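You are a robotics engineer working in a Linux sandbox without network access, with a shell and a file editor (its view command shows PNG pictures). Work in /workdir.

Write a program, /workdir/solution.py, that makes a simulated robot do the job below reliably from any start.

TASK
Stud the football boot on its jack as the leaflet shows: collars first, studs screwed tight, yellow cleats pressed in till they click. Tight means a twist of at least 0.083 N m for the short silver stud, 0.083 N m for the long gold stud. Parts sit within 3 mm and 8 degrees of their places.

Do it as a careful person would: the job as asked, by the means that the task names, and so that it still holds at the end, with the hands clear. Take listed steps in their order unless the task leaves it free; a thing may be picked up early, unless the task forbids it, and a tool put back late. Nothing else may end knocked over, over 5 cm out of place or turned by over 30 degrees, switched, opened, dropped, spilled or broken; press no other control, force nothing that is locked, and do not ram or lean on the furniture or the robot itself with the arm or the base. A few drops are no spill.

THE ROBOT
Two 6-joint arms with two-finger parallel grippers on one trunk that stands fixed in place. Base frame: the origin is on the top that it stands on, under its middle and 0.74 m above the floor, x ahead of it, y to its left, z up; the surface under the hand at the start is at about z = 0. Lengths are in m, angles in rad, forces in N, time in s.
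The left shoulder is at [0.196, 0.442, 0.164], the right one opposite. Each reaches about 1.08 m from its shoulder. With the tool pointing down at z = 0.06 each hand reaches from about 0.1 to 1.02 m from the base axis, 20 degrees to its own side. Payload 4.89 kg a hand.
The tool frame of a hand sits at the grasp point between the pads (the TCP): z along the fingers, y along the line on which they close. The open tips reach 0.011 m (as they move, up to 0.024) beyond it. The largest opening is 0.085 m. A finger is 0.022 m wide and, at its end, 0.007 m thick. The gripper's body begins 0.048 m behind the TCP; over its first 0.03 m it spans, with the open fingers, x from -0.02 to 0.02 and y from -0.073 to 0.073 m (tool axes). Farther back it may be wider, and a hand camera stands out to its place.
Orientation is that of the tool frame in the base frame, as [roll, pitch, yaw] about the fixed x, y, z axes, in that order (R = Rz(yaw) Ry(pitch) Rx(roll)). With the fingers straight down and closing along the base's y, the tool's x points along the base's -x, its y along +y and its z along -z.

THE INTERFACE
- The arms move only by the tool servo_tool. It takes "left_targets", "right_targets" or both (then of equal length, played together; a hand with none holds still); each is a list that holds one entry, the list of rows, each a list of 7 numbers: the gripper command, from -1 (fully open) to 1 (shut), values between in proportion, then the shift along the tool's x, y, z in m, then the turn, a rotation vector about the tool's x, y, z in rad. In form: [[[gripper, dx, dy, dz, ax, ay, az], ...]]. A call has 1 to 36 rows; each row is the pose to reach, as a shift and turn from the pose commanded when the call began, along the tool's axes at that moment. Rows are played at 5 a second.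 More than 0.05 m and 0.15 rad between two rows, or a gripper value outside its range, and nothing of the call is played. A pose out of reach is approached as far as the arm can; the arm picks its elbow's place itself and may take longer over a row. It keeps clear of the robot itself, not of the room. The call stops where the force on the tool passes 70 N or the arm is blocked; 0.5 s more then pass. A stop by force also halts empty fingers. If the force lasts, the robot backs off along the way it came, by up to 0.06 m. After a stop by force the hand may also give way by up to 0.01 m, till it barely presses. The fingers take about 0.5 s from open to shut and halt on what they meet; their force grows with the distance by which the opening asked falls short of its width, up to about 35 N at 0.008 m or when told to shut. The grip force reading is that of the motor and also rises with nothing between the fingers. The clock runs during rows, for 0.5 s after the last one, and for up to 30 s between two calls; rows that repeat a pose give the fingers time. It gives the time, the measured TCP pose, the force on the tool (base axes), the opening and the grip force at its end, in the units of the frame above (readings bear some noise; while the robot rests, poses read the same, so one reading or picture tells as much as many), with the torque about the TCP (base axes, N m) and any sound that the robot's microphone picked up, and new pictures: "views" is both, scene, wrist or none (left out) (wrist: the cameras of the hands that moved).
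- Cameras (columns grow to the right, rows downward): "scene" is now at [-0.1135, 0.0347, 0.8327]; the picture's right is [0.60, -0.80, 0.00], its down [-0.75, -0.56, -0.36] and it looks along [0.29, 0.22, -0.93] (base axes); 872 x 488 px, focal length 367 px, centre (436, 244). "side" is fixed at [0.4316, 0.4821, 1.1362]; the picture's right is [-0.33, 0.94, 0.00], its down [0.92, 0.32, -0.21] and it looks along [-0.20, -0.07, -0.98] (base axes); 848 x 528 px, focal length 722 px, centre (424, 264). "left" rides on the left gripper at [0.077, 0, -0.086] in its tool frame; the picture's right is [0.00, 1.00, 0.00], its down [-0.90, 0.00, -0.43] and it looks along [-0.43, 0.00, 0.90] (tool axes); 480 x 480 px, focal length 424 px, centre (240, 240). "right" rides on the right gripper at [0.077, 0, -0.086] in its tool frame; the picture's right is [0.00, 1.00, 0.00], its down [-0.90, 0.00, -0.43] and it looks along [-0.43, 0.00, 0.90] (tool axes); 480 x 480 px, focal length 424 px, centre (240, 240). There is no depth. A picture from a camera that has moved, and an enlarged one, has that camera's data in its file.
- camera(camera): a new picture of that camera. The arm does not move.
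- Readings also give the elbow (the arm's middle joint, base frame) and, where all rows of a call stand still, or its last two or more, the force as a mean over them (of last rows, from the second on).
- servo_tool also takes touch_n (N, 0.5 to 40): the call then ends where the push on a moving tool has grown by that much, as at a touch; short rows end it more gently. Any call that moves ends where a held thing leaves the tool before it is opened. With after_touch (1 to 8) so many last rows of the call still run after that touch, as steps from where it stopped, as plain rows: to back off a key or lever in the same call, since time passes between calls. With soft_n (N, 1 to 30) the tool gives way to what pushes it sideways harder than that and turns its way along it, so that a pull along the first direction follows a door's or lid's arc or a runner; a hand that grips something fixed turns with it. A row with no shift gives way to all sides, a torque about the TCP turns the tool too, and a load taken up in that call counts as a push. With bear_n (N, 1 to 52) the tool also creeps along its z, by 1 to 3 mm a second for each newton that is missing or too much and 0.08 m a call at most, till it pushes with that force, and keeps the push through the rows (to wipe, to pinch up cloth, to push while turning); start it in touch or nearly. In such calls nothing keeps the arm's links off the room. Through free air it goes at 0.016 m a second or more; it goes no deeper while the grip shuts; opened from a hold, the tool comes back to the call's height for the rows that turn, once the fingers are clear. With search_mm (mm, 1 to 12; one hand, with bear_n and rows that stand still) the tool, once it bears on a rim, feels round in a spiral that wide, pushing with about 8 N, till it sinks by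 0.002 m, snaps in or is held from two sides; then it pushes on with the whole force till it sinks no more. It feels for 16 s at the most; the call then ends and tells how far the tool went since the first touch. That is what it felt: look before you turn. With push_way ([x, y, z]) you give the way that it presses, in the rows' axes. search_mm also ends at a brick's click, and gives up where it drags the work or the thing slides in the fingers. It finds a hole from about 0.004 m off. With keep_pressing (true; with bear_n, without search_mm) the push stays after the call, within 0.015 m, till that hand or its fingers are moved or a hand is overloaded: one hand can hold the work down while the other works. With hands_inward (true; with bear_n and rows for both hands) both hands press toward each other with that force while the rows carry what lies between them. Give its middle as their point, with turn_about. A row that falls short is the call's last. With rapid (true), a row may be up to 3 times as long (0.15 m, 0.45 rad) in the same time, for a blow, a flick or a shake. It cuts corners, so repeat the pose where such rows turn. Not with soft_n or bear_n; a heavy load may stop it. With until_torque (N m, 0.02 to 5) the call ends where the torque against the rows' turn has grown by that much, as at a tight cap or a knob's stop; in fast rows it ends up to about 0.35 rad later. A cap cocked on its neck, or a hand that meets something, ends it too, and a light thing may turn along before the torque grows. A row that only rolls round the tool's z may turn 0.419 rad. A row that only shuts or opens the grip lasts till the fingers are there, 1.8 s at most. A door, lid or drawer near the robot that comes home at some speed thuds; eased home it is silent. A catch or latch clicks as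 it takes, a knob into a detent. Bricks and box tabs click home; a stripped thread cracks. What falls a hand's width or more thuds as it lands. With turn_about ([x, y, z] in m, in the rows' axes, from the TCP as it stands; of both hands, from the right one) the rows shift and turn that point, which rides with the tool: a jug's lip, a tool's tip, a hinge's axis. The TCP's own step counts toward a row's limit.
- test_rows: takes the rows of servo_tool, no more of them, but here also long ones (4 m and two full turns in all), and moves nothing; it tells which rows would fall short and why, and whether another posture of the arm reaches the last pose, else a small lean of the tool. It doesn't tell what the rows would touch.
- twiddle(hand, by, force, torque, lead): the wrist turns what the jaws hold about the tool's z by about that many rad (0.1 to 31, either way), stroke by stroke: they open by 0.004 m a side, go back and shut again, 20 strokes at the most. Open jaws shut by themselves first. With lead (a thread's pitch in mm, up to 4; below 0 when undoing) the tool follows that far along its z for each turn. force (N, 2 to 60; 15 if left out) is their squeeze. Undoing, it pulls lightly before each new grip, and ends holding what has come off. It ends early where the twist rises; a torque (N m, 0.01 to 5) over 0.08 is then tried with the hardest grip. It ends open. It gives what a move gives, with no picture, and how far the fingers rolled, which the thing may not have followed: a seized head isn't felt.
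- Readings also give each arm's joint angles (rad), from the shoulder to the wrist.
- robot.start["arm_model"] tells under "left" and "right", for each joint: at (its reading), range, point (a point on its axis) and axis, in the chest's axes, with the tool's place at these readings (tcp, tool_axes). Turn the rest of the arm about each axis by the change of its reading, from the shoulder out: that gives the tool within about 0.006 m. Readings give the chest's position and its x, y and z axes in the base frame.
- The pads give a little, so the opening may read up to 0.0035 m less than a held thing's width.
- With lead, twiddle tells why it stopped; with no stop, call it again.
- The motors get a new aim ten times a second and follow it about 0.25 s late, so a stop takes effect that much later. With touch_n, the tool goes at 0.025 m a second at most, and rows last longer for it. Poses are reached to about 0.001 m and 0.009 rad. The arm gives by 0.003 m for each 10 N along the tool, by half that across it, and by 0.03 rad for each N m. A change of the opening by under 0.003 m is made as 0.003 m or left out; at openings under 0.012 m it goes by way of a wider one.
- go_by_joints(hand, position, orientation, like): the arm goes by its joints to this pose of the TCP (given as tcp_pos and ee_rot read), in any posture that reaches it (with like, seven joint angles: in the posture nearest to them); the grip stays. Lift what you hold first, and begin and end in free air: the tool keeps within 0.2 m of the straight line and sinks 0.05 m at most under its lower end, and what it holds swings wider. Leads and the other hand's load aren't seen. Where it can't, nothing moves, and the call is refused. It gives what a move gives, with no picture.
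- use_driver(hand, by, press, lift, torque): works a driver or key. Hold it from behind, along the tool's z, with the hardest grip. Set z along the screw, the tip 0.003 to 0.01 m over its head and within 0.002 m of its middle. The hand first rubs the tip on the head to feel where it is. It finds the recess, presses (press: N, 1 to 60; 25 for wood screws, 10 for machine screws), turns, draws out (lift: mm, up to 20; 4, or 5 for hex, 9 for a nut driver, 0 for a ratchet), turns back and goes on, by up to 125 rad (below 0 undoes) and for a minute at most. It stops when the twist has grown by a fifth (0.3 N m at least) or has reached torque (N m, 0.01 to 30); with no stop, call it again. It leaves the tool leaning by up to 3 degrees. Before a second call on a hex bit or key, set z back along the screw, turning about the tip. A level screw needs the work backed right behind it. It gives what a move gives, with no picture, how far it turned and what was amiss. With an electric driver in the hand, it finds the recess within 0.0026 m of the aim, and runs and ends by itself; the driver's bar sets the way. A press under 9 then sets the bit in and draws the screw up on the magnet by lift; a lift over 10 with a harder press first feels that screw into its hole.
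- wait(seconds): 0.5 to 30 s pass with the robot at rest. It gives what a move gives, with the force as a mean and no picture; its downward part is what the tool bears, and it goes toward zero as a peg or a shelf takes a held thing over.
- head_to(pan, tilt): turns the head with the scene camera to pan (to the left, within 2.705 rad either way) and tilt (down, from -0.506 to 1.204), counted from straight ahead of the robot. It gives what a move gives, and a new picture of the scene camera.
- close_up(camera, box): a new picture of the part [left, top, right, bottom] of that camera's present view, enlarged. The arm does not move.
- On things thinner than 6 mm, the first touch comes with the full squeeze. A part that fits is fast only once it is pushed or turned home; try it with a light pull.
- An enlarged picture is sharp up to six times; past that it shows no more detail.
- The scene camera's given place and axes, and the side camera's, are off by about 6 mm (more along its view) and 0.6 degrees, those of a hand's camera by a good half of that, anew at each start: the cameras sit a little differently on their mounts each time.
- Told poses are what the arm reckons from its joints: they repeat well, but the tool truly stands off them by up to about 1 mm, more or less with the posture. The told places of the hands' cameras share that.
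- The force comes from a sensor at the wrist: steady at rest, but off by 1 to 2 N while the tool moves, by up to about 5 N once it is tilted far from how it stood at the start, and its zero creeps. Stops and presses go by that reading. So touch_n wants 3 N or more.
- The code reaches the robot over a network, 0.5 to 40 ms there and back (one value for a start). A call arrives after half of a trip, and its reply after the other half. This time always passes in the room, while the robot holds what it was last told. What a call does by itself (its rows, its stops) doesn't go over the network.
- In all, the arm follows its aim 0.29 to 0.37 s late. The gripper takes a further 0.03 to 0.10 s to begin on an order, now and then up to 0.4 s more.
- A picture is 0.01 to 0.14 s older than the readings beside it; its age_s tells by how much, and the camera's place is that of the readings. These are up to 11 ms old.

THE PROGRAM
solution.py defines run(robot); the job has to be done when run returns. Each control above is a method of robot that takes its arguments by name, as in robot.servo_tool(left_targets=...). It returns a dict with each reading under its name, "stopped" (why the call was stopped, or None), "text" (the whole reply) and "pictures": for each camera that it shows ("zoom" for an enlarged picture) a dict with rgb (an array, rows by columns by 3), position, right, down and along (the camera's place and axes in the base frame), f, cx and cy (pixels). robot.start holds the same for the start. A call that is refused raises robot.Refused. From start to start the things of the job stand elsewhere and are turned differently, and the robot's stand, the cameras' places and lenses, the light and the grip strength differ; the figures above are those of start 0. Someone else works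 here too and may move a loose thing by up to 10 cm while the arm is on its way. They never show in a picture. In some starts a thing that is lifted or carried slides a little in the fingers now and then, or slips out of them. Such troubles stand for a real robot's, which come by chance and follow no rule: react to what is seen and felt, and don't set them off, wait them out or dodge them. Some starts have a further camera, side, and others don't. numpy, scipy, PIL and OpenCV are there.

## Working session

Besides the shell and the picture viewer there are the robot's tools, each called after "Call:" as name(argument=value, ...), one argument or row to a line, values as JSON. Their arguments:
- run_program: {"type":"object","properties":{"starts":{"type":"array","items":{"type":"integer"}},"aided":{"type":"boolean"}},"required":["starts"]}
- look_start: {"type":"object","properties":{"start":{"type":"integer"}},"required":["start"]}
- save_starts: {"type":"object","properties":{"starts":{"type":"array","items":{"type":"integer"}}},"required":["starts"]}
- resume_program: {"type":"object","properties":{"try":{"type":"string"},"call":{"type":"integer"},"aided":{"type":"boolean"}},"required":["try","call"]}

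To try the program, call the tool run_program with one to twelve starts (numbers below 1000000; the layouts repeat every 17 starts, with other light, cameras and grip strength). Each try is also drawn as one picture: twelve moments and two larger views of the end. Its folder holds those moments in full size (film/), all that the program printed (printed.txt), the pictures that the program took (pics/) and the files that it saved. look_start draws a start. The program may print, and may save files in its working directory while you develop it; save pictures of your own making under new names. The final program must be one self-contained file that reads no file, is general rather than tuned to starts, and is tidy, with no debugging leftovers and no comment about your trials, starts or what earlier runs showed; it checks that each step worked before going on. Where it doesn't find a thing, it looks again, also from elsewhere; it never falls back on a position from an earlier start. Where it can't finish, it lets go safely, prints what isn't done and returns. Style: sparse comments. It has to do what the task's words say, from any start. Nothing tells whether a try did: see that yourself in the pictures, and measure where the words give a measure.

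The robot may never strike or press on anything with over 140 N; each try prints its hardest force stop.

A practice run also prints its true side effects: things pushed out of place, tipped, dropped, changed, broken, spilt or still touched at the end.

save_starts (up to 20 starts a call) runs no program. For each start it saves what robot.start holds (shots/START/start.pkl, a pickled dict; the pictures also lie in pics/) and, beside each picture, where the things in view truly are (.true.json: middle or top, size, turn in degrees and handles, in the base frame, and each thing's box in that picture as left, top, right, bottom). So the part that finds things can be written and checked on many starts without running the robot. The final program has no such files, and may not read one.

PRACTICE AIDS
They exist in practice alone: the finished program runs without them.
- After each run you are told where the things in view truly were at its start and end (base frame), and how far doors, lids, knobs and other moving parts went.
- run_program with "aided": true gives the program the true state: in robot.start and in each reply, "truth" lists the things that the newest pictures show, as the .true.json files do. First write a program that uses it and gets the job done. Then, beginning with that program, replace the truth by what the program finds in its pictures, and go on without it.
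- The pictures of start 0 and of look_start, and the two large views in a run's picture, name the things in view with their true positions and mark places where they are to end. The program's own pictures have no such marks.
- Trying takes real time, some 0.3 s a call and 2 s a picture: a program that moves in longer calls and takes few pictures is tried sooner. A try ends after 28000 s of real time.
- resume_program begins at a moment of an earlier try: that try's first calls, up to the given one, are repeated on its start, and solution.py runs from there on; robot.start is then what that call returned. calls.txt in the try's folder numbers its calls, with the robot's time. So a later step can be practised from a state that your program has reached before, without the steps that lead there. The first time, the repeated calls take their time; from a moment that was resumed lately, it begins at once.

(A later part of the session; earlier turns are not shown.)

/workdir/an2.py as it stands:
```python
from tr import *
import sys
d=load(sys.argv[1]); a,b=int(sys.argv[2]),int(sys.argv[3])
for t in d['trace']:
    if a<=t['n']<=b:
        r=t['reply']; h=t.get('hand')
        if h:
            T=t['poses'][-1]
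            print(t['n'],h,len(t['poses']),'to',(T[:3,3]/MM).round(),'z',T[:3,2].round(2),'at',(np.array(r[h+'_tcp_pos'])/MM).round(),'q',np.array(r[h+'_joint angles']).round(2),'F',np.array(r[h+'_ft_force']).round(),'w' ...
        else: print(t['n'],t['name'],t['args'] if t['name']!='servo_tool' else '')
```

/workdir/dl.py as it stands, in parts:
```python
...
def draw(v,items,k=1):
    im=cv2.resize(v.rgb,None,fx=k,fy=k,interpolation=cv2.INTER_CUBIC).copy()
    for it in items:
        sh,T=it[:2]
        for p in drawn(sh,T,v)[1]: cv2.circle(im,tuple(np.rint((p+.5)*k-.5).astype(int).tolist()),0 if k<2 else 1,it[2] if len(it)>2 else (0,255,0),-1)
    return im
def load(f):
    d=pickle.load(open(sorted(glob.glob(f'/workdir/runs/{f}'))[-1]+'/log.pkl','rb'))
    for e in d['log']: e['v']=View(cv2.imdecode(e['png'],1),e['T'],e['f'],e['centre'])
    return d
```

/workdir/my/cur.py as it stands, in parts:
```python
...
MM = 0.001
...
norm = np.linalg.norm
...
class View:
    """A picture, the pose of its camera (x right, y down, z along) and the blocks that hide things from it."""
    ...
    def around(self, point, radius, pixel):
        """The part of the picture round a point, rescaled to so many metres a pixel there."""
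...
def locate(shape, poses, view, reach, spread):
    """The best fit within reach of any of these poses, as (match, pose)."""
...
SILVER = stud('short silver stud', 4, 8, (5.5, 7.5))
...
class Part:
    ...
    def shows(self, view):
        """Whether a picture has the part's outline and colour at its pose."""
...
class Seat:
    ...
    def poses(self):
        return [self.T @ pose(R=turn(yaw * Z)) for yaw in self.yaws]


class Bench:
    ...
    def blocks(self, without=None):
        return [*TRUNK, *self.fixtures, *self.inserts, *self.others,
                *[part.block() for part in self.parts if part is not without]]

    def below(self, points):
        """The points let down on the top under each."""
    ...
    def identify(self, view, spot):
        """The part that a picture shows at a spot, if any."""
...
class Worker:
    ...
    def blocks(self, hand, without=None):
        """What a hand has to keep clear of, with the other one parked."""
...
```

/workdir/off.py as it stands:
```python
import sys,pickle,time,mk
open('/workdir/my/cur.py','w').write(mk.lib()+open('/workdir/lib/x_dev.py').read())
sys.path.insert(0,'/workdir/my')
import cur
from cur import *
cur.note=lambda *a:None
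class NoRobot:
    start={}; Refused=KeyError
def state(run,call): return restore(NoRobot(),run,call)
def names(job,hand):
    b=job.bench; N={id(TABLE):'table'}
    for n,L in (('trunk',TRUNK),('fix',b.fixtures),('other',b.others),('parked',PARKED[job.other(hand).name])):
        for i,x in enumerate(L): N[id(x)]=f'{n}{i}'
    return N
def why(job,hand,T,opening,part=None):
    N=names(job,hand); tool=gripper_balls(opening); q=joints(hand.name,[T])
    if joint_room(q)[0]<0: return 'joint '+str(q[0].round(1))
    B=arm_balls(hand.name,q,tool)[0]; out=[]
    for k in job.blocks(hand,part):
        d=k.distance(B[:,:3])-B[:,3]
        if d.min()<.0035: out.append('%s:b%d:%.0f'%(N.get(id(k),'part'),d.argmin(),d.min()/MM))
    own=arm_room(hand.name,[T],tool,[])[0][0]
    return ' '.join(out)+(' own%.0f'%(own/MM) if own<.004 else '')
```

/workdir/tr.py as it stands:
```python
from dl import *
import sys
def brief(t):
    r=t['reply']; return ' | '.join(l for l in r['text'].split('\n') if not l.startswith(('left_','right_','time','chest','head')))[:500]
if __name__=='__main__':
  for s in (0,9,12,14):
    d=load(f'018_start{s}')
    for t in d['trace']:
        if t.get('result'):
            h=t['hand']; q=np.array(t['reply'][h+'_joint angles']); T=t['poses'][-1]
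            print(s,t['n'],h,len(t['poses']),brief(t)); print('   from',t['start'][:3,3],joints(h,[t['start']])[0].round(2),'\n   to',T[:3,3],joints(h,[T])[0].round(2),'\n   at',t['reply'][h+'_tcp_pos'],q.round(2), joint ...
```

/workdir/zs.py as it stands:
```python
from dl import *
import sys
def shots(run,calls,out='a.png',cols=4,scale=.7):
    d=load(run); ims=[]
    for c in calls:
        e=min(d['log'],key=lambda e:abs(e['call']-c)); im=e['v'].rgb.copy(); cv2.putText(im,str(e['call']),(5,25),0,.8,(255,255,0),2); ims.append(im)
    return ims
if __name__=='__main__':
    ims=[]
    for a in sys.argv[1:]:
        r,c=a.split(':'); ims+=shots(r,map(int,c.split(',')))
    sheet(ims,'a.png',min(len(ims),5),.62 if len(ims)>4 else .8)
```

```bash
cd /workdir && python3 an2.py 021_start7 580 584; for c in 524 525 531 741 983 1190 1224; do python3 an2.py 021_start0 $((c-1)) $c; echo; done; for c in 211 219 465 540 740; do python3 an2.py 021_start4 $((c-1)) $c; echo; done; python3 zs.py 021_start7:191,194,490 021_start10:153,300
```

```text
580 right 4 to [ 260. -165.   85.] z [ 0.29 -0.3  -0.91] at [ 260. -165.   85.] q [ 0.81 -0.11  0.    2.48  2.35  2.    1.61] F [-1.  0. -1.] w 0.0231 None | 
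581 close_up {'camera': 'right', 'box': [164.0, 180.0, 308.0, 324.0]}
582 right 11 to [ 211. -369.   59.] z [-0.49  0.51 -0.71] at [ 229. -295.   67.] q [-0.32 -0.62  0.    2.68  1.75  1.41  0.47] F [ 1.  1. -0.] w 0.0231 the arm fell short | right hand out of reach, approached as far as the arm can: row 7 (row 7: the arm would meet the robot's body; short by 0.013 m and 0.07 rad)
583 right 5 to [ 211. -369.   59.] z [-0.49  0.51 -0.71] at [ 229. -296.   67.] q [-0.33 -0.62  0.    2.68  1.74  1.41  0.47] F [0. 0. 0.] w 0.0231 the arm fell short | right hand out of reach, approached as far as the arm can: row 1 (row 1: the arm would meet the robot's body; short by 0.02 m and 0.105 rad)
584 right 5 to [ 211. -369.   59.] z [-0.49  0.51 -0.71] at [ 229. -296.   67.] q [-0.33 -0.62  0.    2.68  1.74  1.41  0.47] F [1. 1. 0.] w 0.0231 the arm fell short | right hand out of reach, approached as far as the arm can: row 1 (row 1: the arm would meet the robot's body; short by 0.021 m and 0.105 rad)
523 left 4 to [335. 126. 153.] z [-0.09  0.3  -0.95] at [335. 126. 153.] q [0.6  0.02 0.   2.04 1.8  1.77 2.46] F [0. 0. 1.] w 0.016 None | 
524 left 4 to [335. 126. 147.] z [-0.09  0.3  -0.95] at [336. 126. 152.] q [0.6  0.02 0.   2.04 1.81 1.77 2.46] F [-3.  3. 16.] w 0.016 None | 

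524 left 4 to [335. 126. 147.] z [-0.09  0.3  -0.95] at [336. 126. 152.] q [0.6  0.02 0.   2.04 1.81 1.77 2.46] F [-3.  3. 16.] w 0.016 None | 
525 left 16 to [298. 486. 100.] z [-0.32  0.09 -0.94] at [298. 486.  95.] q [-0.58 -0.32  0.    2.49  1.95  1.82  2.31] F [-0. -0.  1.] w 0.016 None | 

530 left 4 to [298. 486.  89.] z [-0.32  0.09 -0.94] at [298. 486.  89.] q [-0.57 -0.3   0.    2.5   1.97  1.83  2.32] F [-1. -1.  1.] w 0.0242 None | 
531 left 10 to [263. 511. 172.] z [ 0.3  -0.3  -0.91] at [259. 506. 160.] q [-1.45 -0.79  0.    2.48  1.38  1.35  0.94] F [ 1. -2. -2.] w 0.0242 the arm fell short | 

740 left 3 to [330. 175. 162.] z [-0. -0. -1.] at [331. 176. 158.] q [ 0.36 -0.27  0.    2.3   2.03  1.57 -1.31] F [-0.  0.  5.] w 0.0129 None | 
741 left 22 to [330. 175. 164.] z [ 0.  0. -1.] at [330. 175. 158.] q [ 0.36 -0.27  0.    2.3   2.03  1.57  1.4 ] F [0. 0. 0.] w 0.0129 None | 

982 servo_tool 
983 left 2 to [335. 124. 156.] z [-0.  0. -1.] at [335. 124. 151.] q [ 0.48 -0.15  0.    2.23  2.08  1.57  2.83] F [ 0. -0.  0.] w 0.0195 None | 

1189 left 3 to [375. 287. 162.] z [ 0.01  0.   -1.  ] at [376. 288. 158.] q [-0.   -0.34  0.    2.35  2.02  1.58 -1.3 ] F [ 8.  1. -2.] w 0.0129 None | 
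1190 left 16 to [376. 285. 166.] z [ 0.  0. -1.] at [376. 285. 161.] q [ 0.   -0.33  0.    2.33  1.99  1.57  0.54] F [ 0. -0. -1.] w 0.0129 None | 

1223 servo_tool 
1224 left 2 to [374. 287. 164.] z [-0. -0. -1.] at [372. 287. 157.] q [-0.   -0.35  0.    2.35  2.    1.57  2.79] F [ 0. -2. -1.] w 0.0199 None | 

210 right 2 to [ 249. -359.   22.] z [-0.18  0.89 -0.42] at [ 249. -366.   25.] q [-1.09  0.17  0.    2.62  1.66  1.32  0.12] F [-4. -2. -1.] w 0.0281 None | 
211 right 3 to [ 257. -399.   41.] z [-0.18  0.89 -0.42] at [ 258. -406.   44.] q [-1.13  0.15  0.    2.52  1.54  1.36  0.1 ] F [-4. -2. -1.] w 0.0281 None | 

218 right 2 to [ 249. -359.   22.] z [-0.18  0.89 -0.42] at [ 251. -366.   24.] q [-1.09  0.16  0.    2.62  1.66  1.32  0.12] F [-4. -2. -1.] w 0.0281 None | 
219 right 3 to [ 257. -399.   41.] z [-0.18  0.89 -0.42] at [ 258. -406.   44.] q [-1.13  0.14  0.    2.52  1.54  1.36  0.1 ] F [-4. -2. -2.] w 0.0281 None | 

464 left 4 to [429. -26. 151.] z [-0.01  0.03 -1.  ] at [428. -25. 152.] q [0.65 0.28 0.   1.75 2.01 1.59 2.22] F [ 0. -0.  2.] w 0.016 None | 
465 left 4 to [429. -26. 145.] z [-0.01  0.03 -1.  ] at [429. -25. 152.] q [0.65 0.28 0.   1.75 2.01 1.59 2.22] F [-3.  2. 15.] w 0.016 None | 

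539 left 3 to [380.  22. 162.] z [-0.  0. -1.] at [380.  22. 158.] q [ 0.63  0.11  0.    1.96  2.07  1.57 -1.45] F [-0.  0.  3.] w 0.0128 None | 
540 left 12 to [379.  24. 163.] z [ 0. -0. -1.] at [379.  24. 158.] q [ 0.63  0.11  0.    1.96  2.07  1.57 -0.14] F [-0.  0. -0.] w 0.0128 None | 

739 left 3 to [381.  22. 162.] z [-0. -0. -1.] at [381.  22. 158.] q [ 0.63  0.11  0.    1.96  2.07  1.57 -1.39] F [-1. -2.  4.] w 0.0128 None | 
740 left 5 to [380.  24. 164.] z [ 0. -0. -1.] at [380.  24. 158.] q [ 0.63  0.11  0.    1.96  2.06  1.58 -0.95] F [-1.  0. -1.] w 0.0128 None | 
```

View /workdir/my/a.png

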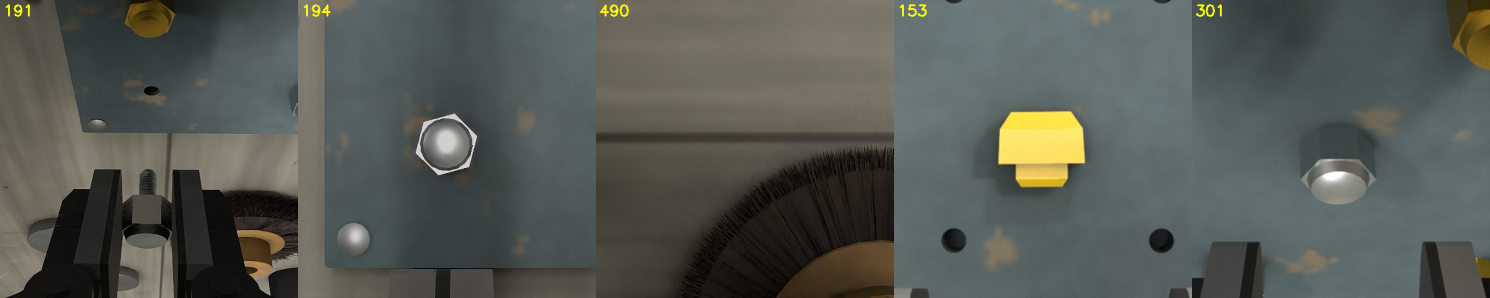

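```bash
cd /workdir && python3 an2.py 021_start4 204 222 | cut -c1-330; grep -n "" runs/021_start4/notes.txt | sed -n 55,85p; cat > an5.py <<'E'
from off import *
import dl
job=state('021_start7',192); d=dl.load('021_start7')
e=[e for e in d['log'] if e['call']==194][0]; v=View(e['v'].rgb,e['T'],e['f'],e['centre'],job.bench.blocks())
b=job.bench; spot=b.below(job.lost[-1])+6*MM*Z; print(spot)
seat=min(b.stands,key=lambda s:norm(s.T[:3,3]-spot))
q,T=locate(SILVER.shape,seat.poses()[:4],v,.002,[2*MM,2*MM,0,.02,.02,.1]); print(q,T[:3,3],seat.T[:3,3],Part(SILVER,T).shows(v))
print(b.identify(v,spot))
vv=v.around(spot,.03,.15*MM)
cv2.imwrite('my/a.png',dl.draw(vv,[(SILVER.shape,T)],2)[:,:,::-1])
job=state('021_start10',153)
E
python3 an5.py; grep -n "" runs/021_start10/notes.txt | sed -n 1,60p
```

```text
204 right 13 to [ 257. -399.   41.] z [-0.19  0.89 -0.43] at [ 257. -398.   41.] q [-1.12  0.14  0.    2.54  1.56  1.35  0.11] F [-4. -2. -1.] w 0.0284 None | 
205 close_up {'camera': 'right', 'box': [180.0, 196.0, 320.0, 336.0]}
206 right 2 to [ 257. -399.   41.] z [-0.18  0.89 -0.42] at [ 257. -398.   41.] q [-1.12  0.15  0.    2.53  1.56  1.35  0.1 ] F [-4. -2. -1.] w 0.0284 None | 
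207 right 2 to [ 252. -375.   29.] z [-0.18  0.89 -0.42] at [ 252. -374.   29.] q [-1.1   0.16  0.    2.59  1.63  1.33  0.12] F [-4. -3. -1.] w 0.0284 None | 
208 right 6 to [ 249. -359.   22.] z [-0.18  0.89 -0.42] at [ 250. -365.   25.] q [-1.09  0.17  0.    2.62  1.66  1.32  0.12] F [-4. -3. -1.] w 0.0284 None | right hand out of reach, approached as far as the arm can: row 4 (row 4: the arm would meet the robot's body; short by 0.004 m and 0.0 rad)
209 right 5 to [ 249. -359.   22.] z [-0.18  0.89 -0.42] at [ 249. -366.   25.] q [-1.09  0.17  0.    2.62  1.66  1.32  0.12] F [-4. -2. -1.] w 0.0 None | 
210 right 2 to [ 249. -359.   22.] z [-0.18  0.89 -0.42] at [ 249. -366.   25.] q [-1.09  0.17  0.    2.62  1.66  1.32  0.12] F [-4. -2. -1.] w 0.0281 None | 
211 right 3 to [ 257. -399.   41.] z [-0.18  0.89 -0.42] at [ 258. -406.   44.] q [-1.13  0.15  0.    2.52  1.54  1.36  0.1 ] F [-4. -2. -1.] w 0.0281 None | 
212 right 2 to [ 257. -399.   41.] z [-0.18  0.89 -0.42] at [ 257. -400.   40.] q [-1.13  0.16  0.    2.53  1.56  1.35  0.1 ] F [-4. -2. -1.] w 0.0281 None | 
213 close_up {'camera': 'right', 'box': [180.0, 193.0, 321.0, 333.0]}
214 right 2 to [ 257. -399.   41.] z [-0.18  0.89 -0.42] at [ 257. -399.   41.] q [-1.12  0.14  0.    2.54  1.56  1.35  0.1 ] F [-4. -3. -1.] w 0.0281 None | 
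215 right 2 to [ 252. -375.   29.] z [-0.18  0.89 -0.42] at [ 252. -375.   29.] q [-1.1   0.15  0.    2.6   1.63  1.33  0.11] F [-4. -3. -1.] w 0.0281 None | 
216 right 6 to [ 249. -359.   22.] z [-0.18  0.89 -0.42] at [ 251. -366.   25.] q [-1.09  0.16  0.    2.62  1.66  1.32  0.12] F [-4. -2. -1.] w 0.0281 None | right hand out of reach, approached as far as the arm can: row 4 (row 4: the arm would meet the robot's body; short by 0.005 m and 0.0 rad)
217 right 5 to [ 249. -359.   22.] z [-0.18  0.89 -0.42] at [ 251. -366.   24.] q [-1.09  0.16  0.    2.62  1.66  1.32  0.12] F [-4. -2. -1.] w 0.0 None | 
218 right 2 to [ 249. -359.   22.] z [-0.18  0.89 -0.42] at [ 251. -366.   24.] q [-1.09  0.16  0.    2.62  1.66  1.32  0.12] F [-4. -2. -1.] w 0.0281 None | 
219 right 3 to [ 257. -399.   41.] z [-0.18  0.89 -0.42] at [ 258. -406.   44.] q [-1.13  0.14  0.    2.52  1.54  1.36  0.1 ] F [-4. -2. -2.] w 0.0281 None | 
220 right 2 to [ 258. -406.   44.] z [-0.18  0.89 -0.43] at [ 258. -406.   44.] q [-1.13  0.14  0.    2.52  1.54  1.36  0.1 ] F [-4. -2. -1.] w 0.0229 None | 
221 right 14 to [ 537. -227.   71.] z [-0. -0. -1.] at [ 537. -227.   71.] q [0.12 0.25 0.   2.05 2.3  1.58 0.26] F [0. 0. 0.] w 0.0229 None | 
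222 close_up {'camera': 'right', 'box': [175.0, 166.0, 325.0, 316.0]}
55:172 --- short silver stud [415.4,-167.3,22.5] direct 0
56:174 recheck short s 0.72 [0.1,0.1,0.] 0.46
57:178 pick right cost 4.06 tilt 65.20 w 15.00 14.80 [-4.3,-2.3,-0.8]
58:181 hold 0.79 [-0.2,-0.,-0.2] [0.4,-0.5,-0.1] 14.80
59:181 seat 0.94 [0.2,0.,-0.1]
60:183 probe [0.,0.,0.] [-0.3,-0.4,-0.2] [-0.2,-0.1,-0.1]
61:184 put lift 5.91 [-0.3,0.,-0.] [-0.4,-0.1,0.5] tilt -24.29 [395.2,-239.8,15.9]
62:187 recheck short s 0.75 [-0.5,-0.6,-0.] 1.20
63:187 STATE  t 315.30
64:187 --- yellow cleat [470.1,-33.1,4.3] relay 0
65:190 recheck yellow  0.80 [0.7,0.1,0.] 1.14
66:194 pick right cost 6.60 tilt 55.54 w 17.72 17.60 [-1.3,-1.3,0.1]
67:198 put lift 0.00 [-0.4,0.3,0.4] [-4.6,-1.7,3.4] tilt 55.37 [244.1,-336.4,4.3]
68:200 STATE  t 341.80
69:202 found yellow  [244.2,-339.1,4.3] lean 89.78 False
70:202 STATE  t 344.00
71:202 --- yellow cleat [244.2,-339.1,4.3] direct 0
72:205 recheck yellow  0.82 [0.6,0.2,0.] 0.57
73:209 pick right cost 5.22 tilt 65.25 w 20.00 0.00 [-4.,-2.3,-1.2]
74:211 TROUBLE the arm fell short
75:211 STATE  t 359.60
76:211 --- yellow cleat [244.8,-338.9,4.2] direct 0
77:213 recheck yellow  0.81 [-0.2,-0.2,0.] 0.34
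78:217 pick right cost 7.09 tilt 64.92 w 20.00 0.00 [-3.7,-2.4,-0.7]
79:219 TROUBLE the arm fell short
80:219 STATE  t 370.60
81:219 --- long gold stud [530.3,-226.7,6.5] relay 0
82:222 recheck long go 0.82 [-0.2,0.4,-0.] 0.22
83:226 pick right cost 2.62 tilt -0.04 w 15.00 14.80 [0.2,0.2,0.5]
84:230 put lift 0.00 [0.6,0.9,0.5] [-0.1,0.3,0.3] tilt 0.16 [413.8,-167.1,22.5]
85:232 STATE  t 393.70
[ 0.2844 -0.2903  0.022 ]
0.8959502578986078 [ 0.2843 -0.2892  0.016 ] [ 0.2838 -0.2896  0.016 ] True
<cur.Part object at 0x7f098f3d6c50>
1:71 found red col [396.,502.9,15.8] lean 33.20 False
2:72 found red col [393.8,538.,19.5] lean 0.63 False
3:73 found red col [391.9,576.1,15.9] lean 31.24 False
4:74 found red col [347.7,540.6,15.9] lean 31.80 False
5:75 found red col [333.7,489.4,19.5] lean 2.08 False
6:76 found red col [351.6,582.,15.9] lean 32.41 False
7:78 found short s [280.4,258.1,6.5] lean 90.63 False
8:80 found yellow  [454.,35.1,19.1] lean 3.45 True
9:82 found yellow  [577.,101.6,4.4] lean 87.44 False
10:84 found long go [596.3,3.4,6.4] lean 91.24 False
11:86 found long go [385.7,-71.,6.5] lean 89.81 False
12:94 found short s [468.3,-63.6,6.5] lean 91.12 False
13:98 found short s [272.2,408.4,6.5] lean 90.13 False
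14:106 found short s [632.1,55.7,6.5] lean 90.00 False
15:106 STATE  t 168.70
16:106 --- short silver stud [280.4,258.1,6.5] relay 0
17:109 recheck short s 0.66 [0.8,0.3,0.] 1.28
18:113 pick left cost 3.65 tilt -4.76 w 15.00 14.80 [0.3,-0.4,0.5]
19:118 put lift 0.00 [0.4,0.2,0.4] [0.8,0.5,-0.2] tilt -4.65 [414.5,-4.5,22.7]
20:120 STATE  t 204.80
21:122 found short s [415.1,-4.3,22.5] lean 91.90 False
22:122 STATE  t 207.40
23:122 --- short silver stud [415.1,-4.3,22.5] direct 0
24:125 recheck short s 0.68 [-0.1,0.7,0.] 2.01
25:129 pick left cost 4.18 tilt 64.91 w 15.00 14.80 [3.2,0.7,-0.2]
26:132 hold 0.80 [-0.4,-0.1,-0.3] [0.5,-0.4,0.8] 14.80
27:132 seat 0.95 [0.9,0.4,0.1]
28:134 probe [0.,0.,0.] [-0.1,-1.3,-0.8] [0.6,-0.5,-0.1]
29:135 put lift 5.81 [0.2,-0.5,-0.1] [1.2,-2.9,1.3] tilt -24.47 [394.6,10.6,16.1]
30:138 recheck short s 0.70 [0.3,-0.8,-0.] 11.47
31:138 STATE  t 238.00
32:138 --- yellow cleat [577.,101.6,4.4] relay 0
33:141 recheck yellow  0.87 [0.2,-0.9,0.] 2.43
34:145 pick left cost 4.34 tilt 12.62 w 20.00 19.60 [0.8,0.4,0.6]
35:149 put lift 0.00 [0.4,0.,-0.2] [0.3,-0.1,1.2] tilt 14.98 [375.,81.3,20.3]
36:151 STATE  t 261.30
37:153 found yellow  [372.1,81.1,20.3] lean 89.81 False
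38:153 STATE  t 263.30
39:153 --- yellow cleat [372.1,81.1,20.3] direct 0
40:156 recheck yellow  0.76 [1.,0.3,0.] 0.78
41:158 recheck yellow  0.83 [-0.4,-0.2,0.] 2.96
42:162 pick left cost 3.15 tilt -2.93 w 20.00 20.00 [0.4,0.4,0.1]
43:166 put lift 0.00 [0.5,0.4,0.5] [1.1,-0.1,0.] tilt 0.23 [328.7,41.4,20.3]
44:168 STATE  t 295.70
45:170 found yellow  [328.9,38.8,20.3] lean 90.00 False
46:170 STATE  t 297.80
47:170 --- yellow cleat [328.9,38.8,20.3] direct 0
48:172 recheck yellow  0.81 [0.3,0.3,0.] 3.30
49:172 TROUBLE a yellow cleat is out of reach
50:172 STATE  t 302.40
51:172 --- long gold stud [596.3,3.4,6.4] relay 0
52:176 recheck long go 0.81 [0.2,-0.8,-0.] 0.75
53:180 pick right cost 2.66 tilt -0.58 w 15.00 14.80 [0.2,0.3,-0.1]
54:184 put lift 0.00 [-0.5,-0.2,0.2] [0.1,-0.7,1.8] tilt 0.29 [191.4,-2.8,6.8]
55:186 STATE  t 335.10
56:188 found long go [193.4,-4.8,6.5] lean 90.87 False
57:188 STATE  t 337.10
58:188 --- long gold stud [193.4,-4.8,6.5] direct 0
59:190 recheck long go 0.83 [0.6,-0.3,-0.] 0.36
60:194 pick right cost 3.96 tilt 60.51 w 15.00 14.80 [0.5,-2.1,2.8]
```

```bash
cd /workdir && sed -n 245,290p runs/021_start4/notes.txt | cut -c1-140; sed -n 560,640p runs/021_start4/notes.txt | cut -c1-260 | sed 's/hardest press.*//; s/stops so far.*//; s/left joints allow[^]]*]//; s/right joints allow[^]]*]//'
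```

```text
519 STATE  t 898.90
519 === fit short silver stud
522 recheck short s 0.81 [0.1,-0.2,0.] 1.20
526 pick left cost 3.16 tilt -0.93 w 12.99 12.80 [0.2,0.5,0.4]
529 hold 0.80 [-0.2,-0.1,-0.1] [0.3,1.2,0.8] 12.80
529 seat 0.84 [0.9,-1.3,0.7]
529 rolls -165.00 155.00 240.00
531 down8 z [-0.3,-0.2,7.6] F [-0.1,-0.2,-0.4] T -10.00 w 12.80 None
532 down7 z [-0.2,-0.,6.9] F [-0.2,0.1,0.5] T 0.00 w 12.80 None
533 down6 z [-0.2,-0.,6.9] F [-0.4,0.3,2.7] T 0.00 w 12.80 None
534 down5 z [-0.1,-0.1,6.9] F [-0.8,0.6,5.2] T 0.00 w 12.80 None
535 down4 z [0.,-0.2,6.8] F [-2.,1.7,12.4] T 0.00 w 12.80 None
536 back z [0.7,-0.6,6.8] F [0.9,0.4,11.7] T -20.00 w 12.80 None
538 first z [0.5,-0.2,6.8] F [1.2,-1.1,11.5] T -10.00 w 12.80 None
539 pull z [0.3,-0.3,6.8] F [0.,0.,2.9] T -10.00 w 12.80 None
540 TROUBLE the arm fell short
540 STATE  t 933.20
542 hold 0.74 [0.1,0.1,0.] [-0.6,0.4,-0.2] 12.80
542 seat 0.96 [-0.,-0.4,0.1]
544 probe [0.,0.,0.] [-0.1,0.1,0.2] [-0.6,0.4,0.6]
545 put lift 0.74 [-0.7,0.3,-0.3] [0.1,-0.2,0.1] tilt -2.49 [335.6,-140.7,16.1]
548 recheck short s 0.81 [-0.7,0.6,0.] 1.04
548 STATE  t 943.70
548 === fit short silver stud
550 recheck short s 0.82 [-0.3,0.,0.] 0.86
554 pick left cost 3.12 tilt -0.86 w 12.99 12.80 [-0.1,0.2,0.3]
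557 hold 0.81 [-0.,-0.,-0.] [-0.,1.6,0.2] 12.80
557 seat 0.85 [0.9,-1.,0.6]
557 rolls -185.00 135.00 240.00
559 down8 z [-0.4,-0.1,7.8] F [-0.6,0.4,0.2] T -10.00 w 12.80 None
560 down7 z [-0.5,-0.2,7.1] F [-0.4,0.4,1.] T 0.00 w 12.80 None
561 down6 z [-0.5,-0.2,7.1] F [-1.2,0.5,3.3] T 0.00 w 12.80 None
562 down5 z [-0.5,-0.3,7.1] F [-1.3,1.,5.5] T -10.00 w 12.80 None
563 down4 z [-0.4,-0.4,7.1] F [-2.7,2.2,12.2] T 0.00 w 12.80 None
565 back z [0.7,-0.4,6.9] F [-0.5,-1.2,10.7] T -10.00 w 12.80 None
567 first z [-0.8,1.1,3.4] F [-4.,3.1,4.] T 10.00 w 12.80 None
568 pull z [-0.7,1.1,3.4] F [-3.,2.,-3.3] T 0.00 w 12.80 None
574 clasp z [-0.4,-0.5,3.1] F [-3.5,-2.,0.3] T 10.00 w 12.80 None
576 stroke0 z [-0.4,1.3,2.3] F [-4.2,2.3,-0.4] T 10.00 w 12.80 None
581 clasp z [0.2,-0.5,11.7] F [-2.7,1.3,10.4] T 10.00 w 0.00 None
583 stroke1 z [-0.4,-0.9,11.3] F [-3.8,0.4,9.4] T 0.00 w 0.00 None
588 clasp z [0.5,-0.7,11.2] F [-3.1,-0.2,9.5] T 10.00 w 0.00 None
590 stroke2 z [-0.5,-0.8,10.9] F [-6.5,-0.1,9.8] T 10.00 w 0.00 None
595 clasp z [0.2,-0.7,8.9] F [-3.3,-2.3,4.9] T 0.00 w 10.40 None
597 stroke3 z [-0.1,-1.1,10.2] F [-6.1,-0.7,9.8] T 20.00 w 0.00 None
602 clasp z [-0.3,-0.7,8.1] F [-3.5,-1.5,4.8] T 20.00 w 10.40 None
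1112 open z [-1.8,-0.8,-0.1] F [0.8,-0.1,-0.2] T 10.00 w 21.60 None
1114 recheck long go 0.84 [-1.9,1.,-0.] 6.39
1114 STATE  t 1871.30
1114 === fit yellow cleat
1117 recheck yellow  0.78 [0.1,0.1,0.] 1.44
1121 pick left cost 5.00 tilt -0.36 w 8.50 8.50 [-1.1,-0.4,-0.1]
1124 hold 0.81 [-0.,-0.,-0.] [0.8,1.2,-0.4] 8.50
1124 seat 0.83 [0.1,0.5,0.]
1126 down7 z [-1.3,0.1,6.7] F [0.1,-0.1,0.3] w 8.50 None 
1127 down6 z [-1.3,0.2,5.5] F [0.3,0.,0.6] w 8.50 None 
1128 down5 z [-1.1,-0.,4.7] F [1.5,0.4,1.2] w 8.50 None 
1129 down4 z [-0.6,0.1,4.3] F [1.7,1.1,2.5] w 8.50 None 
1130 down3 z [0.2,0.6,2.5] F [3.,1.2,1.2] w 8.50 None 
1131 down2 z [-0.3,0.2,1.6] F [4.5,0.3,1.6] w 8.50 None 
1132 down1 z [-0.3,0.2,1.4] F [4.5,0.5,2.7] w 8.50 None 
1133 down0 z [-0.3,0.1,1.2] F [4.2,0.8,4.7] w 8.50 None 
1134 down-1 z [-0.3,-0.,1.1] F [3.6,1.2,7.2] w 8.50 None 
1135 down-2 z [-0.1,-0.,1.] F [2.9,1.9,9.3] w 8.50 None 
1142 push6 z [-0.6,0.4,5.5] F [-0.4,-0.2,0.2] w 0.00 None 
1143 push4 z [-0.8,0.2,3.4] F [-0.5,0.1,0.1] w 0.00 None 
1144 push3 z [-0.7,0.4,2.5] F [-0.2,0.2,0.4] w 0.00 None 
1145 push2 z [-0.8,0.2,1.1] F [0.,-0.1,1.5] w 0.00 None 
1146 push0 z [-0.7,0.1,1.] F [-0.4,0.,4.9] w 0.00 None 
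1147 push-2 z [-0.7,-0.1,0.9] F [-1.,0.1,7.2] w 0.00 None 
1148 push-3 z [-0.7,-0.4,0.8] F [-1.7,0.8,9.4] w 0.00 None 
1149 push-4 z [-0.7,-0.6,0.6] F [-2.3,2.,14.] w 0.00 None 
1150 push-6 z [-0.7,-0.3,0.6] F [-2.5,0.5,16.3] w 0.00 None 
1151 push-8 z [-0.9,0.1,-0.3] F [-3.5,2.2,19.6] w 0.00 None  heard: snap
1152 push-9 z [-0.8,0.,-0.4] F [-6.,4.,21.8] w 0.00 None 
1153 push-10 z [-0.8,-0.1,-0.4] F [-6.6,4.1,24.] w 0.00 None 
1154 push-12 z [-0.8,-0.2,-0.5] F [-7.5,5.,28.5] w 0.00 None 
1155 push-14 z [-0.9,0.,-0.5] F [-7.8,3.1,30.9] w 0.00 None 
1156 push-15 z [-0.9,-0.1,-0.5] F [-8.7,6.2,35.7] w 0.00 None 
1160 recheck yellow  0.76 [0.5,-0.2,0.] 3.33
1160 STATE  t 1930.00
1160 === fit yellow cleat
1163 recheck yellow  0.77 [0.3,-0.7,0.] 1.44
1167 pick left cost 6.91 tilt -0.52 w 8.50 8.50 [-1.1,-1.8,-0.5]
1170 hold 0.82 [0.3,-0.2,0.2] [0.8,3.9,-0.1] 7.90
1170 seat 0.80 [-0.5,0.5,-0.2]
1172 down7 z [0.1,-0.1,7.7] F [0.5,0.1,0.2] w 7.90 None 
1173 down6 z [-0.,-0.1,6.6] F [0.2,0.4,0.2] w 7.90 None 
1174 down5 z [0.1,-0.2,5.6] F [0.2,0.1,0.4] w 7.90 None 
1175 down4 z [0.1,-0.1,4.4] F [0.7,0.1,0.6] w 7.90 None 
1176 down3 z [-0.1,-0.1,3.5] F [0.5,-0.2,0.5] w 7.90 None 
1177 down2 z [0.4,-0.1,2.5] F [2.3,-0.3,0.3] w 7.90 None 
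1178 down1 z [0.6,-0.,1.3] F [1.3,0.,0.4] w 7.90 None 
1179 down0 z [0.6,-0.1,1.1] F [0.9,0.1,2.8] w 7.90 None 
1180 down-1 z [0.7,-0.1,1.] F [0.4,0.8,5.5] w 7.90 None 
1181 down-2 z [0.7,-0.1,1.] F [-0.4,1.2,7.9] w 7.90 None 
1182 down-3 z [0.4,-0.1,0.9] F [1.6,2.,9.7] w 7.90 None 
1189 push6 z [0.3,0.2,6.3] F [0.3,0.,0.6] w 0.00 None 
1190 push4 z [0.4,0.1,4.5] F [0.4,0.,0.2] w 0.00 None 
1191 push3 z [0.3,0.2,3.4] F [0.5,-0.4,-0.1] w 0.00 None 
1192 push2 z [0.3,0.2,1.7] F [0.,0.,1.6] w 0.00 None 
1193 push0 z [0.2,0.1,1.6] F [-0.4,0.1,2.8] w 0.00 None 
1194 push-2 z [-0.1,-0.1,1.3] F [-2.,0.3,6.9] w 0.00 None 
1195 push-3 z [-0.2,0.3,1.] F [-1.3,-0.9,9.5] w 0.00 None 
1196 push-4 z [-0.2,-0.1,0.9] F [-1.7,0.1,11.9] w 0.00 None 
1197 push-6 z [-0.2,0.2,0.7] F [-2.2,-0.4,16.6] w 0.00 None 
1198 push-8 z [-0.4,-0.4,0.9] F [-2.4,0.8,19.2] w 0.00 None 
1199 push-9 z [-0.4,-0.2,0.8] F [-2.7,0.,21.6] w 0.00 None 
1200 push-10 z [0.1,0.3,0.4] F [-2.2,1.4,25.4] w 0.00 None  heard: snap
1201 push-12 z [0.1,0.2,0.3] F [-4.8,3.9,29.1] w 0.00 None 
1202 push-14 z [0.1,0.1,0.3] F [-5.4,4.3,31.6] w 0.00 None 
1203 push-15 z [0.,-0.,0.2] F [-6.3,5.5,36.3] w 0.00 None 
1207 recheck yellow  0.77 [0.3,-0.2,0.] 3.63
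1207 STATE  t 1989.20
```

```bash
cd /workdir && awk '$1>=720' runs/021_start0/notes.txt | grep -v "clasp\|stroke[1-6]\|STATE\|down[0-9] " | cut -c1-125 | head -150
```

```text
720 recheck short s 0.84 [-0.3,0.8,-0.] 10.29
720 === fit short silver stud
722 recheck short s 0.79 [-0.3,-0.3,0.] 1.52
726 pick left cost 3.11 tilt -1.03 w 12.99 12.90 [0.3,0.1,0.1]
729 hold 0.76 [-0.,0.1,-0.] [-0.1,1.7,-0.7] 12.90
729 seat 0.77 [1.5,1.2,0.8]
729 rolls -85.00 245.00 240.00
737 back z [1.,-0.4,6.2] F [-0.1,0.8,12.7] T 10.00 w 12.90 None
739 first z [0.8,-0.1,5.7] F [0.8,0.6,12.4] T -10.00 w 12.90 None
740 pull z [1.,-0.1,5.7] F [-0.6,0.5,5.2] T -30.00 w 12.90 None
741 TROUBLE the arm fell short
743 hold 0.73 [-0.4,0.1,-0.3] [-0.9,-1.5,-0.9] 12.90
743 seat 0.96 [0.5,-0.5,-0.1]
745 probe [0.,0.,0.] [-0.8,1.5,7.1] [0.,0.,0.]
748 probe [-0.4,-1.2,0.] [-0.1,1.9,7.3] [0.,0.,0.]
751 probe [0.4,1.2,0.] [-0.9,-0.1,2.] [-0.5,0.,0.1]
752 put lift 0.00 [-0.2,1.2,-0.1] [0.5,-0.1,-0.2] tilt -1.50 [284.6,-40.9,15.9]
755 recheck short s 0.79 [0.1,0.6,-0.] 1.19
755 === fit short silver stud
757 recheck short s 0.80 [0.,0.3,0.] 0.36
761 pick left cost 3.18 tilt -1.00 w 12.99 12.90 [-0.1,0.3,0.5]
764 hold 0.74 [0.1,-0.,0.1] [0.6,2.2,0.] 12.90
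764 seat 0.78 [0.1,1.7,0.7]
764 rolls -55.00 275.00 240.00
772 back z [0.5,-0.1,6.3] F [0.5,-0.5,12.2] T 10.00 w 12.90 None
774 first z [-0.1,-1.3,3.1] F [-0.7,-3.9,4.3] T 0.00 w 12.90 None
775 pull z [-0.1,-1.2,3.1] F [1.1,-4.8,-3.5] T -10.00 w 12.90 None
783 stroke0 z [-0.,-2.4,1.8] F [1.7,-8.,-0.6] T 0.00 w 12.90 None
832 stroke7 z [0.9,-0.9,7.7] F [3.1,-2.2,8.3] T -10.00 w 0.00 None
839 stroke8 z [1.2,-1.,7.1] F [0.9,-4.1,8.7] T 20.00 w 0.00 None
845 stroke9 z [1.,-0.2,7.2] F [0.4,0.,0.7] T 10.00 w 0.00 stopped in row 5 (left hand): the held t
846 tight z [0.9,-0.2,7.2] F [0.,0.1,-0.7] T -10.00 w 0.00 stopped in row 3 (left hand): the held t
847 tight z [1.,-0.3,7.2] F [0.,-0.1,-1.1] T 10.00 w 0.00 None
848 tight z [1.,-0.3,7.2] F [-0.1,-0.4,-0.3] T 0.00 w 0.00 None
849 tight z [1.,-0.3,7.2] F [-0.2,0.,-1.2] T 0.00 w 0.00 None
850 tight z [1.,-0.3,7.2] F [0.1,-0.3,-0.7] T 20.00 w 0.00 None
851 tight z [1.,-0.3,7.2] F [0.,-0.3,-0.2] T -20.00 w 0.00 None
852 tight z [1.,-0.3,7.2] F [0.1,-0.3,-0.9] T 0.00 w 0.00 None
853 tight z [1.,-0.3,7.3] F [0.4,-0.2,-0.6] T 10.00 w 0.00 None
854 open z [1.,-0.3,7.2] F [0.4,0.,-0.8] T 20.00 w 20.70 None
856 recheck short s 0.85 [-0.9,-1.6,-0.] 22.01
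856 === fit short silver stud
858 recheck short s 0.79 [0.5,-0.4,0.] 1.54
862 pick left cost 3.23 tilt -1.41 w 12.99 12.90 [0.7,-0.3,0.3]
865 hold 0.76 [0.3,0.,0.2] [-0.,2.,0.2] 12.90
865 seat 0.79 [1.8,0.6,0.7]
865 rolls -135.00 185.00 240.00
873 back z [0.5,-0.3,5.9] F [-3.8,0.2,12.9] T 20.00 w 12.90 None
875 first z [0.8,-0.1,5.7] F [-1.5,-0.5,12.7] T 30.00 w 12.90 None
876 pull z [0.9,-0.2,5.7] F [-0.7,0.3,3.3] T -10.00 w 12.90 None
885 back z [-2.2,-0.5,2.] F [-2.7,-1.7,1.] T -200.00 w 14.00 None
887 first z [-2.2,-0.5,1.3] F [-2.7,-2.2,1.3] T 50.00 w 12.90 None
888 pull z [-2.2,-0.4,1.4] F [-0.6,-3.1,-9.2] T 20.00 w 12.90 None
896 stroke0 z [-2.2,-0.3,1.8] F [-4.,-0.2,0.1] T 0.00 w 12.90 None
945 stroke7 z [-2.1,0.2,-1.7] F [-0.4,0.1,0.4] T -60.00 w 12.90 stopped in row 5 (left hand): the torque
946 tight z [-2.1,0.2,-1.8] F [0.2,-0.6,0.2] T 10.00 w 12.90 None
947 tight z [-2.,0.1,-1.8] F [0.8,-0.2,-0.1] T 30.00 w 12.90 None
948 tight z [-1.9,0.1,-1.8] F [0.7,-0.6,0.] T 60.00 w 12.90 None
949 tight z [-1.9,0.1,-1.8] F [0.7,-0.1,0.] T 70.00 w 13.30 None
950 tight z [-1.8,0.1,-1.8] F [0.2,-0.5,0.2] T 90.00 w 13.30 None
951 tight z [-1.6,0.2,-1.8] F [0.3,-1.,-0.2] T 110.00 w 13.30 None
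952 tight z [-1.6,-0.,-1.6] F [0.2,-0.1,0.7] T 100.00 w 13.70 None
953 tight z [-1.9,-0.5,-1.6] F [2.4,1.1,0.2] T 100.00 w 14.00 None
954 open z [-2.,-0.5,-1.6] F [0.1,0.,-0.4] T 20.00 w 20.70 None
956 recheck short s 0.83 [-1.2,-0.2,-0.] 2.88
956 === fit short silver stud
958 recheck short s 0.78 [1.1,-0.5,0.] 1.22
962 pick left cost 3.21 tilt -0.71 w 12.99 12.90 [0.5,0.1,0.3]
965 hold 0.76 [-0.2,0.1,-0.2] [-0.5,0.5,-0.6] 12.90
965 seat 0.80 [0.7,-0.1,-0.3]
965 rolls -315.00 5.00 240.00
975 back z [-0.,-0.3,2.] F [0.5,-0.1,5.7] T -10.00 w 12.90 None
977 first z [-0.1,0.3,1.3] F [0.6,-0.1,5.9] T -30.00 w 12.90 None
978 pull z [-0.1,0.3,1.4] F [2.2,-1.3,-4.8] T -30.00 w 12.90 None
983 TROUBLE the arm fell short
983 === fit long gold stud
985 recheck long go 0.85 [-0.3,0.5,-0.] 1.69
989 pick left cost 2.60 tilt -1.69 w 12.99 12.90 [0.5,0.,0.1]
992 hold 0.76 [0.9,-0.,0.6] [0.4,2.8,-0.1] 12.90
992 seat 0.80 [2.,-1.4,0.9]
992 rolls -165.00 165.00 240.00
999 back z [1.1,0.3,6.8] F [0.4,-0.1,12.3] T 10.00 w 12.90 None
1001 first z [1.1,0.1,6.6] F [-0.5,-0.9,12.1] T 0.00 w 12.90 None
1002 pull z [0.2,0.2,6.5] F [-0.8,-0.3,2.9] T 10.00 w 12.90 None
1010 back z [-2.5,1.,1.8] F [-7.7,5.,5.1] T 0.00 w 12.90 None
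1012 first z [-2.1,0.2,1.1] F [-5.,2.7,1.7] T 10.00 w 12.90 None
1013 pull z [-2.1,0.2,1.2] F [-2.4,2.1,-6.2] T 10.00 w 12.90 None
1021 stroke0 z [-2.7,2.1,1.2] F [-7.5,6.9,2.] T -10.00 w 12.90 None
1056 tight z [-1.6,-1.4,0.5] F [-1.,0.5,0.] T -10.00 w 12.90 None
1057 tight z [-1.8,-1.4,0.5] F [-1.5,0.2,0.2] T 20.00 w 12.90 None
1058 tight z [-1.9,-1.4,0.1] F [-3.1,-1.5,0.6] T 10.00 w 12.90 None
1059 tight z [-2.1,-1.4,0.] F [-2.7,-1.2,0.8] T 20.00 w 12.90 None
1060 tight z [-2.3,-1.4,0.] F [-3.5,-1.9,0.8] T 20.00 w 12.90 None
1061 tight z [-2.4,-1.5,0.] F [-6.1,1.2,1.3] T 50.00 w 12.90 None
1062 tight z [-2.5,-1.4,0.3] F [-4.7,1.9,0.8] T 30.00 w 12.90 None
1063 tight z [-2.7,-1.4,0.2] F [-5.1,1.4,1.3] T 40.00 w 12.90 None
1064 open z [-2.7,-1.4,0.2] F [0.7,0.2,0.1] T 10.00 w 21.50 None
1066 recheck long go 0.87 [-1.6,0.6,0.] 7.67
1066 === fit long gold stud
1068 recheck long go 0.85 [-0.3,-0.4,-0.] 1.87
1072 pick left cost 2.53 tilt -0.85 w 12.99 12.90 [0.5,-0.2,0.]
1075 hold 0.79 [-0.1,-0.1,-0.1] [0.2,1.,-0.4] 12.90
1075 seat 0.79 [1.7,0.1,0.7]
1075 rolls -165.00 165.00 240.00
1082 back z [1.2,0.1,6.9] F [-2.8,0.5,10.6] T -40.00 w 12.90 None
1084 first z [1.1,0.,6.9] F [-2.8,0.7,10.2] T -40.00 w 12.90 None
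1085 pull z [0.5,-0.3,6.8] F [0.6,-0.7,2.4] T -30.00 w 12.90 None
1092 back z [-0.4,-0.4,6.4] F [0.3,1.6,9.6] T -10.00 w 12.90 None
1094 first z [-0.5,-0.5,6.4] F [1.6,-0.2,10.4] T -20.00 w 12.90 None
1095 pull z [-1.7,-0.4,6.6] F [0.8,-0.3,3.1] T 10.00 w 12.90 None
1102 back z [1.1,0.4,6.6] F [-2.8,0.,11.3] T -40.00 w 12.90 None
1104 first z [2.5,1.,5.2] F [5.5,2.,2.2] T -20.00 w 12.90 None
1105 pull z [1.2,0.1,6.6] F [0.1,1.1,1.5] T -40.00 w 12.90 None
1112 back z [0.5,1.5,6.6] F [0.1,1.,10.9] T -30.00 w 12.90 None
1114 first z [0.6,1.1,6.6] F [0.5,-2.5,10.7] T -10.00 w 12.90 None
1115 pull z [0.,1.1,6.5] F [-0.2,-0.2,0.9] T -20.00 w 12.90 None
1122 back z [-0.1,-1.6,6.5] F [0.7,-1.,11.8] T 30.00 w 12.90 None
1124 first z [0.2,-1.8,6.5] F [0.8,-0.4,11.4] T 10.00 w 12.90 None
1125 pull z [-0.3,-1.5,6.5] F [-0.7,-0.2,1.2] T 20.00 w 12.90 None
1125 TROUBLE a stud does not take
1127 hold 0.75 [-0.,0.1,-0.] [-0.1,0.4,0.1] 12.90
1127 seat 0.96 [0.5,-0.1,-0.1]
1129 probe [0.,0.,0.] [0.2,-0.2,-0.9] [0.,0.2,0.5]
1130 put lift 0.00 [0.1,0.3,0.2] [0.4,-0.6,0.3] tilt -2.41 [344.4,-89.6,16.1]
1133 recheck long go 0.86 [0.5,0.1,-0.] 0.28
1133 === fit long gold stud
1135 recheck long go 0.86 [-0.4,0.2,-0.] 0.14
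1139 pick left cost 2.72 tilt -0.79 w 12.99 12.90 [0.3,-0.3,-0.1]
1142 hold 0.79 [-0.,-0.1,-0.] [0.4,0.8,0.2] 12.90
1142 seat 0.60 [4.2,1.2,1.8]
1142 rolls -135.00 195.00 240.00
1151 back z [1.2,1.1,2.4] F [4.2,2.2,-0.1] T 0.00 w 12.90 None
1153 first z [1.2,0.1,2.3] F [3.8,1.7,1.3] T 10.00 w 12.90 None
1154 pull z [0.4,0.,5.6] F [0.4,-0.4,-1.4] T -10.00 w 12.90 None
1162 back z [-0.2,-0.3,5.1] F [-0.8,-0.6,6.1] T 20.00 w 12.90 None
1164 first z [-0.4,-0.2,5.1] F [0.,-0.3,5.6] T 0.00 w 12.90 None
1165 pull z [-0.3,-0.6,6.] F [-0.8,-0.1,0.1] T 10.00 w 12.90 None
1174 back z [1.2,1.,2.4] F [3.6,2.1,0.3] T 20.00 w 12.90 None
1176 first z [1.3,0.6,1.9] F [3.2,1.8,0.1] T 10.00 w 12.90 None
1177 pull z [0.6,0.6,5.8] F [0.8,0.1,-0.2] T -10.00 w 12.90 None
1186 back z [-1.3,2.9,1.7] F [-1.1,6.4,6.6] T 0.00 w 12.90 None
1188 first z [0.7,1.,1.7] F [7.3,0.4,3.8] T 20.00 w 12.90 None
1189 pull z [-0.,1.9,3.7] F [7.,1.8,-1.2] T 10.00 w 12.90 None
1190 TROUBLE the arm fell short
1192 hold 0.74 [0.2,0.2,0.1] [-0.3,-0.7,-0.9] 12.90
1192 seat 0.96 [0.4,-0.4,-0.2]
1194 probe [0.,0.,0.] [-1.6,2.3,10.3] [0.,0.,0.]
1197 probe [-0.,-1.3,0.] [-0.4,-0.6,0.7] [-0.,-0.2,0.2]
1198 put lift 0.00 [-0.,-1.3,0.6] [-0.6,0.8,2.7] tilt -0.77 [344.9,-89.7,15.9]
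1201 recheck long go 0.86 [0.2,-0.5,-0.] 0.21
```

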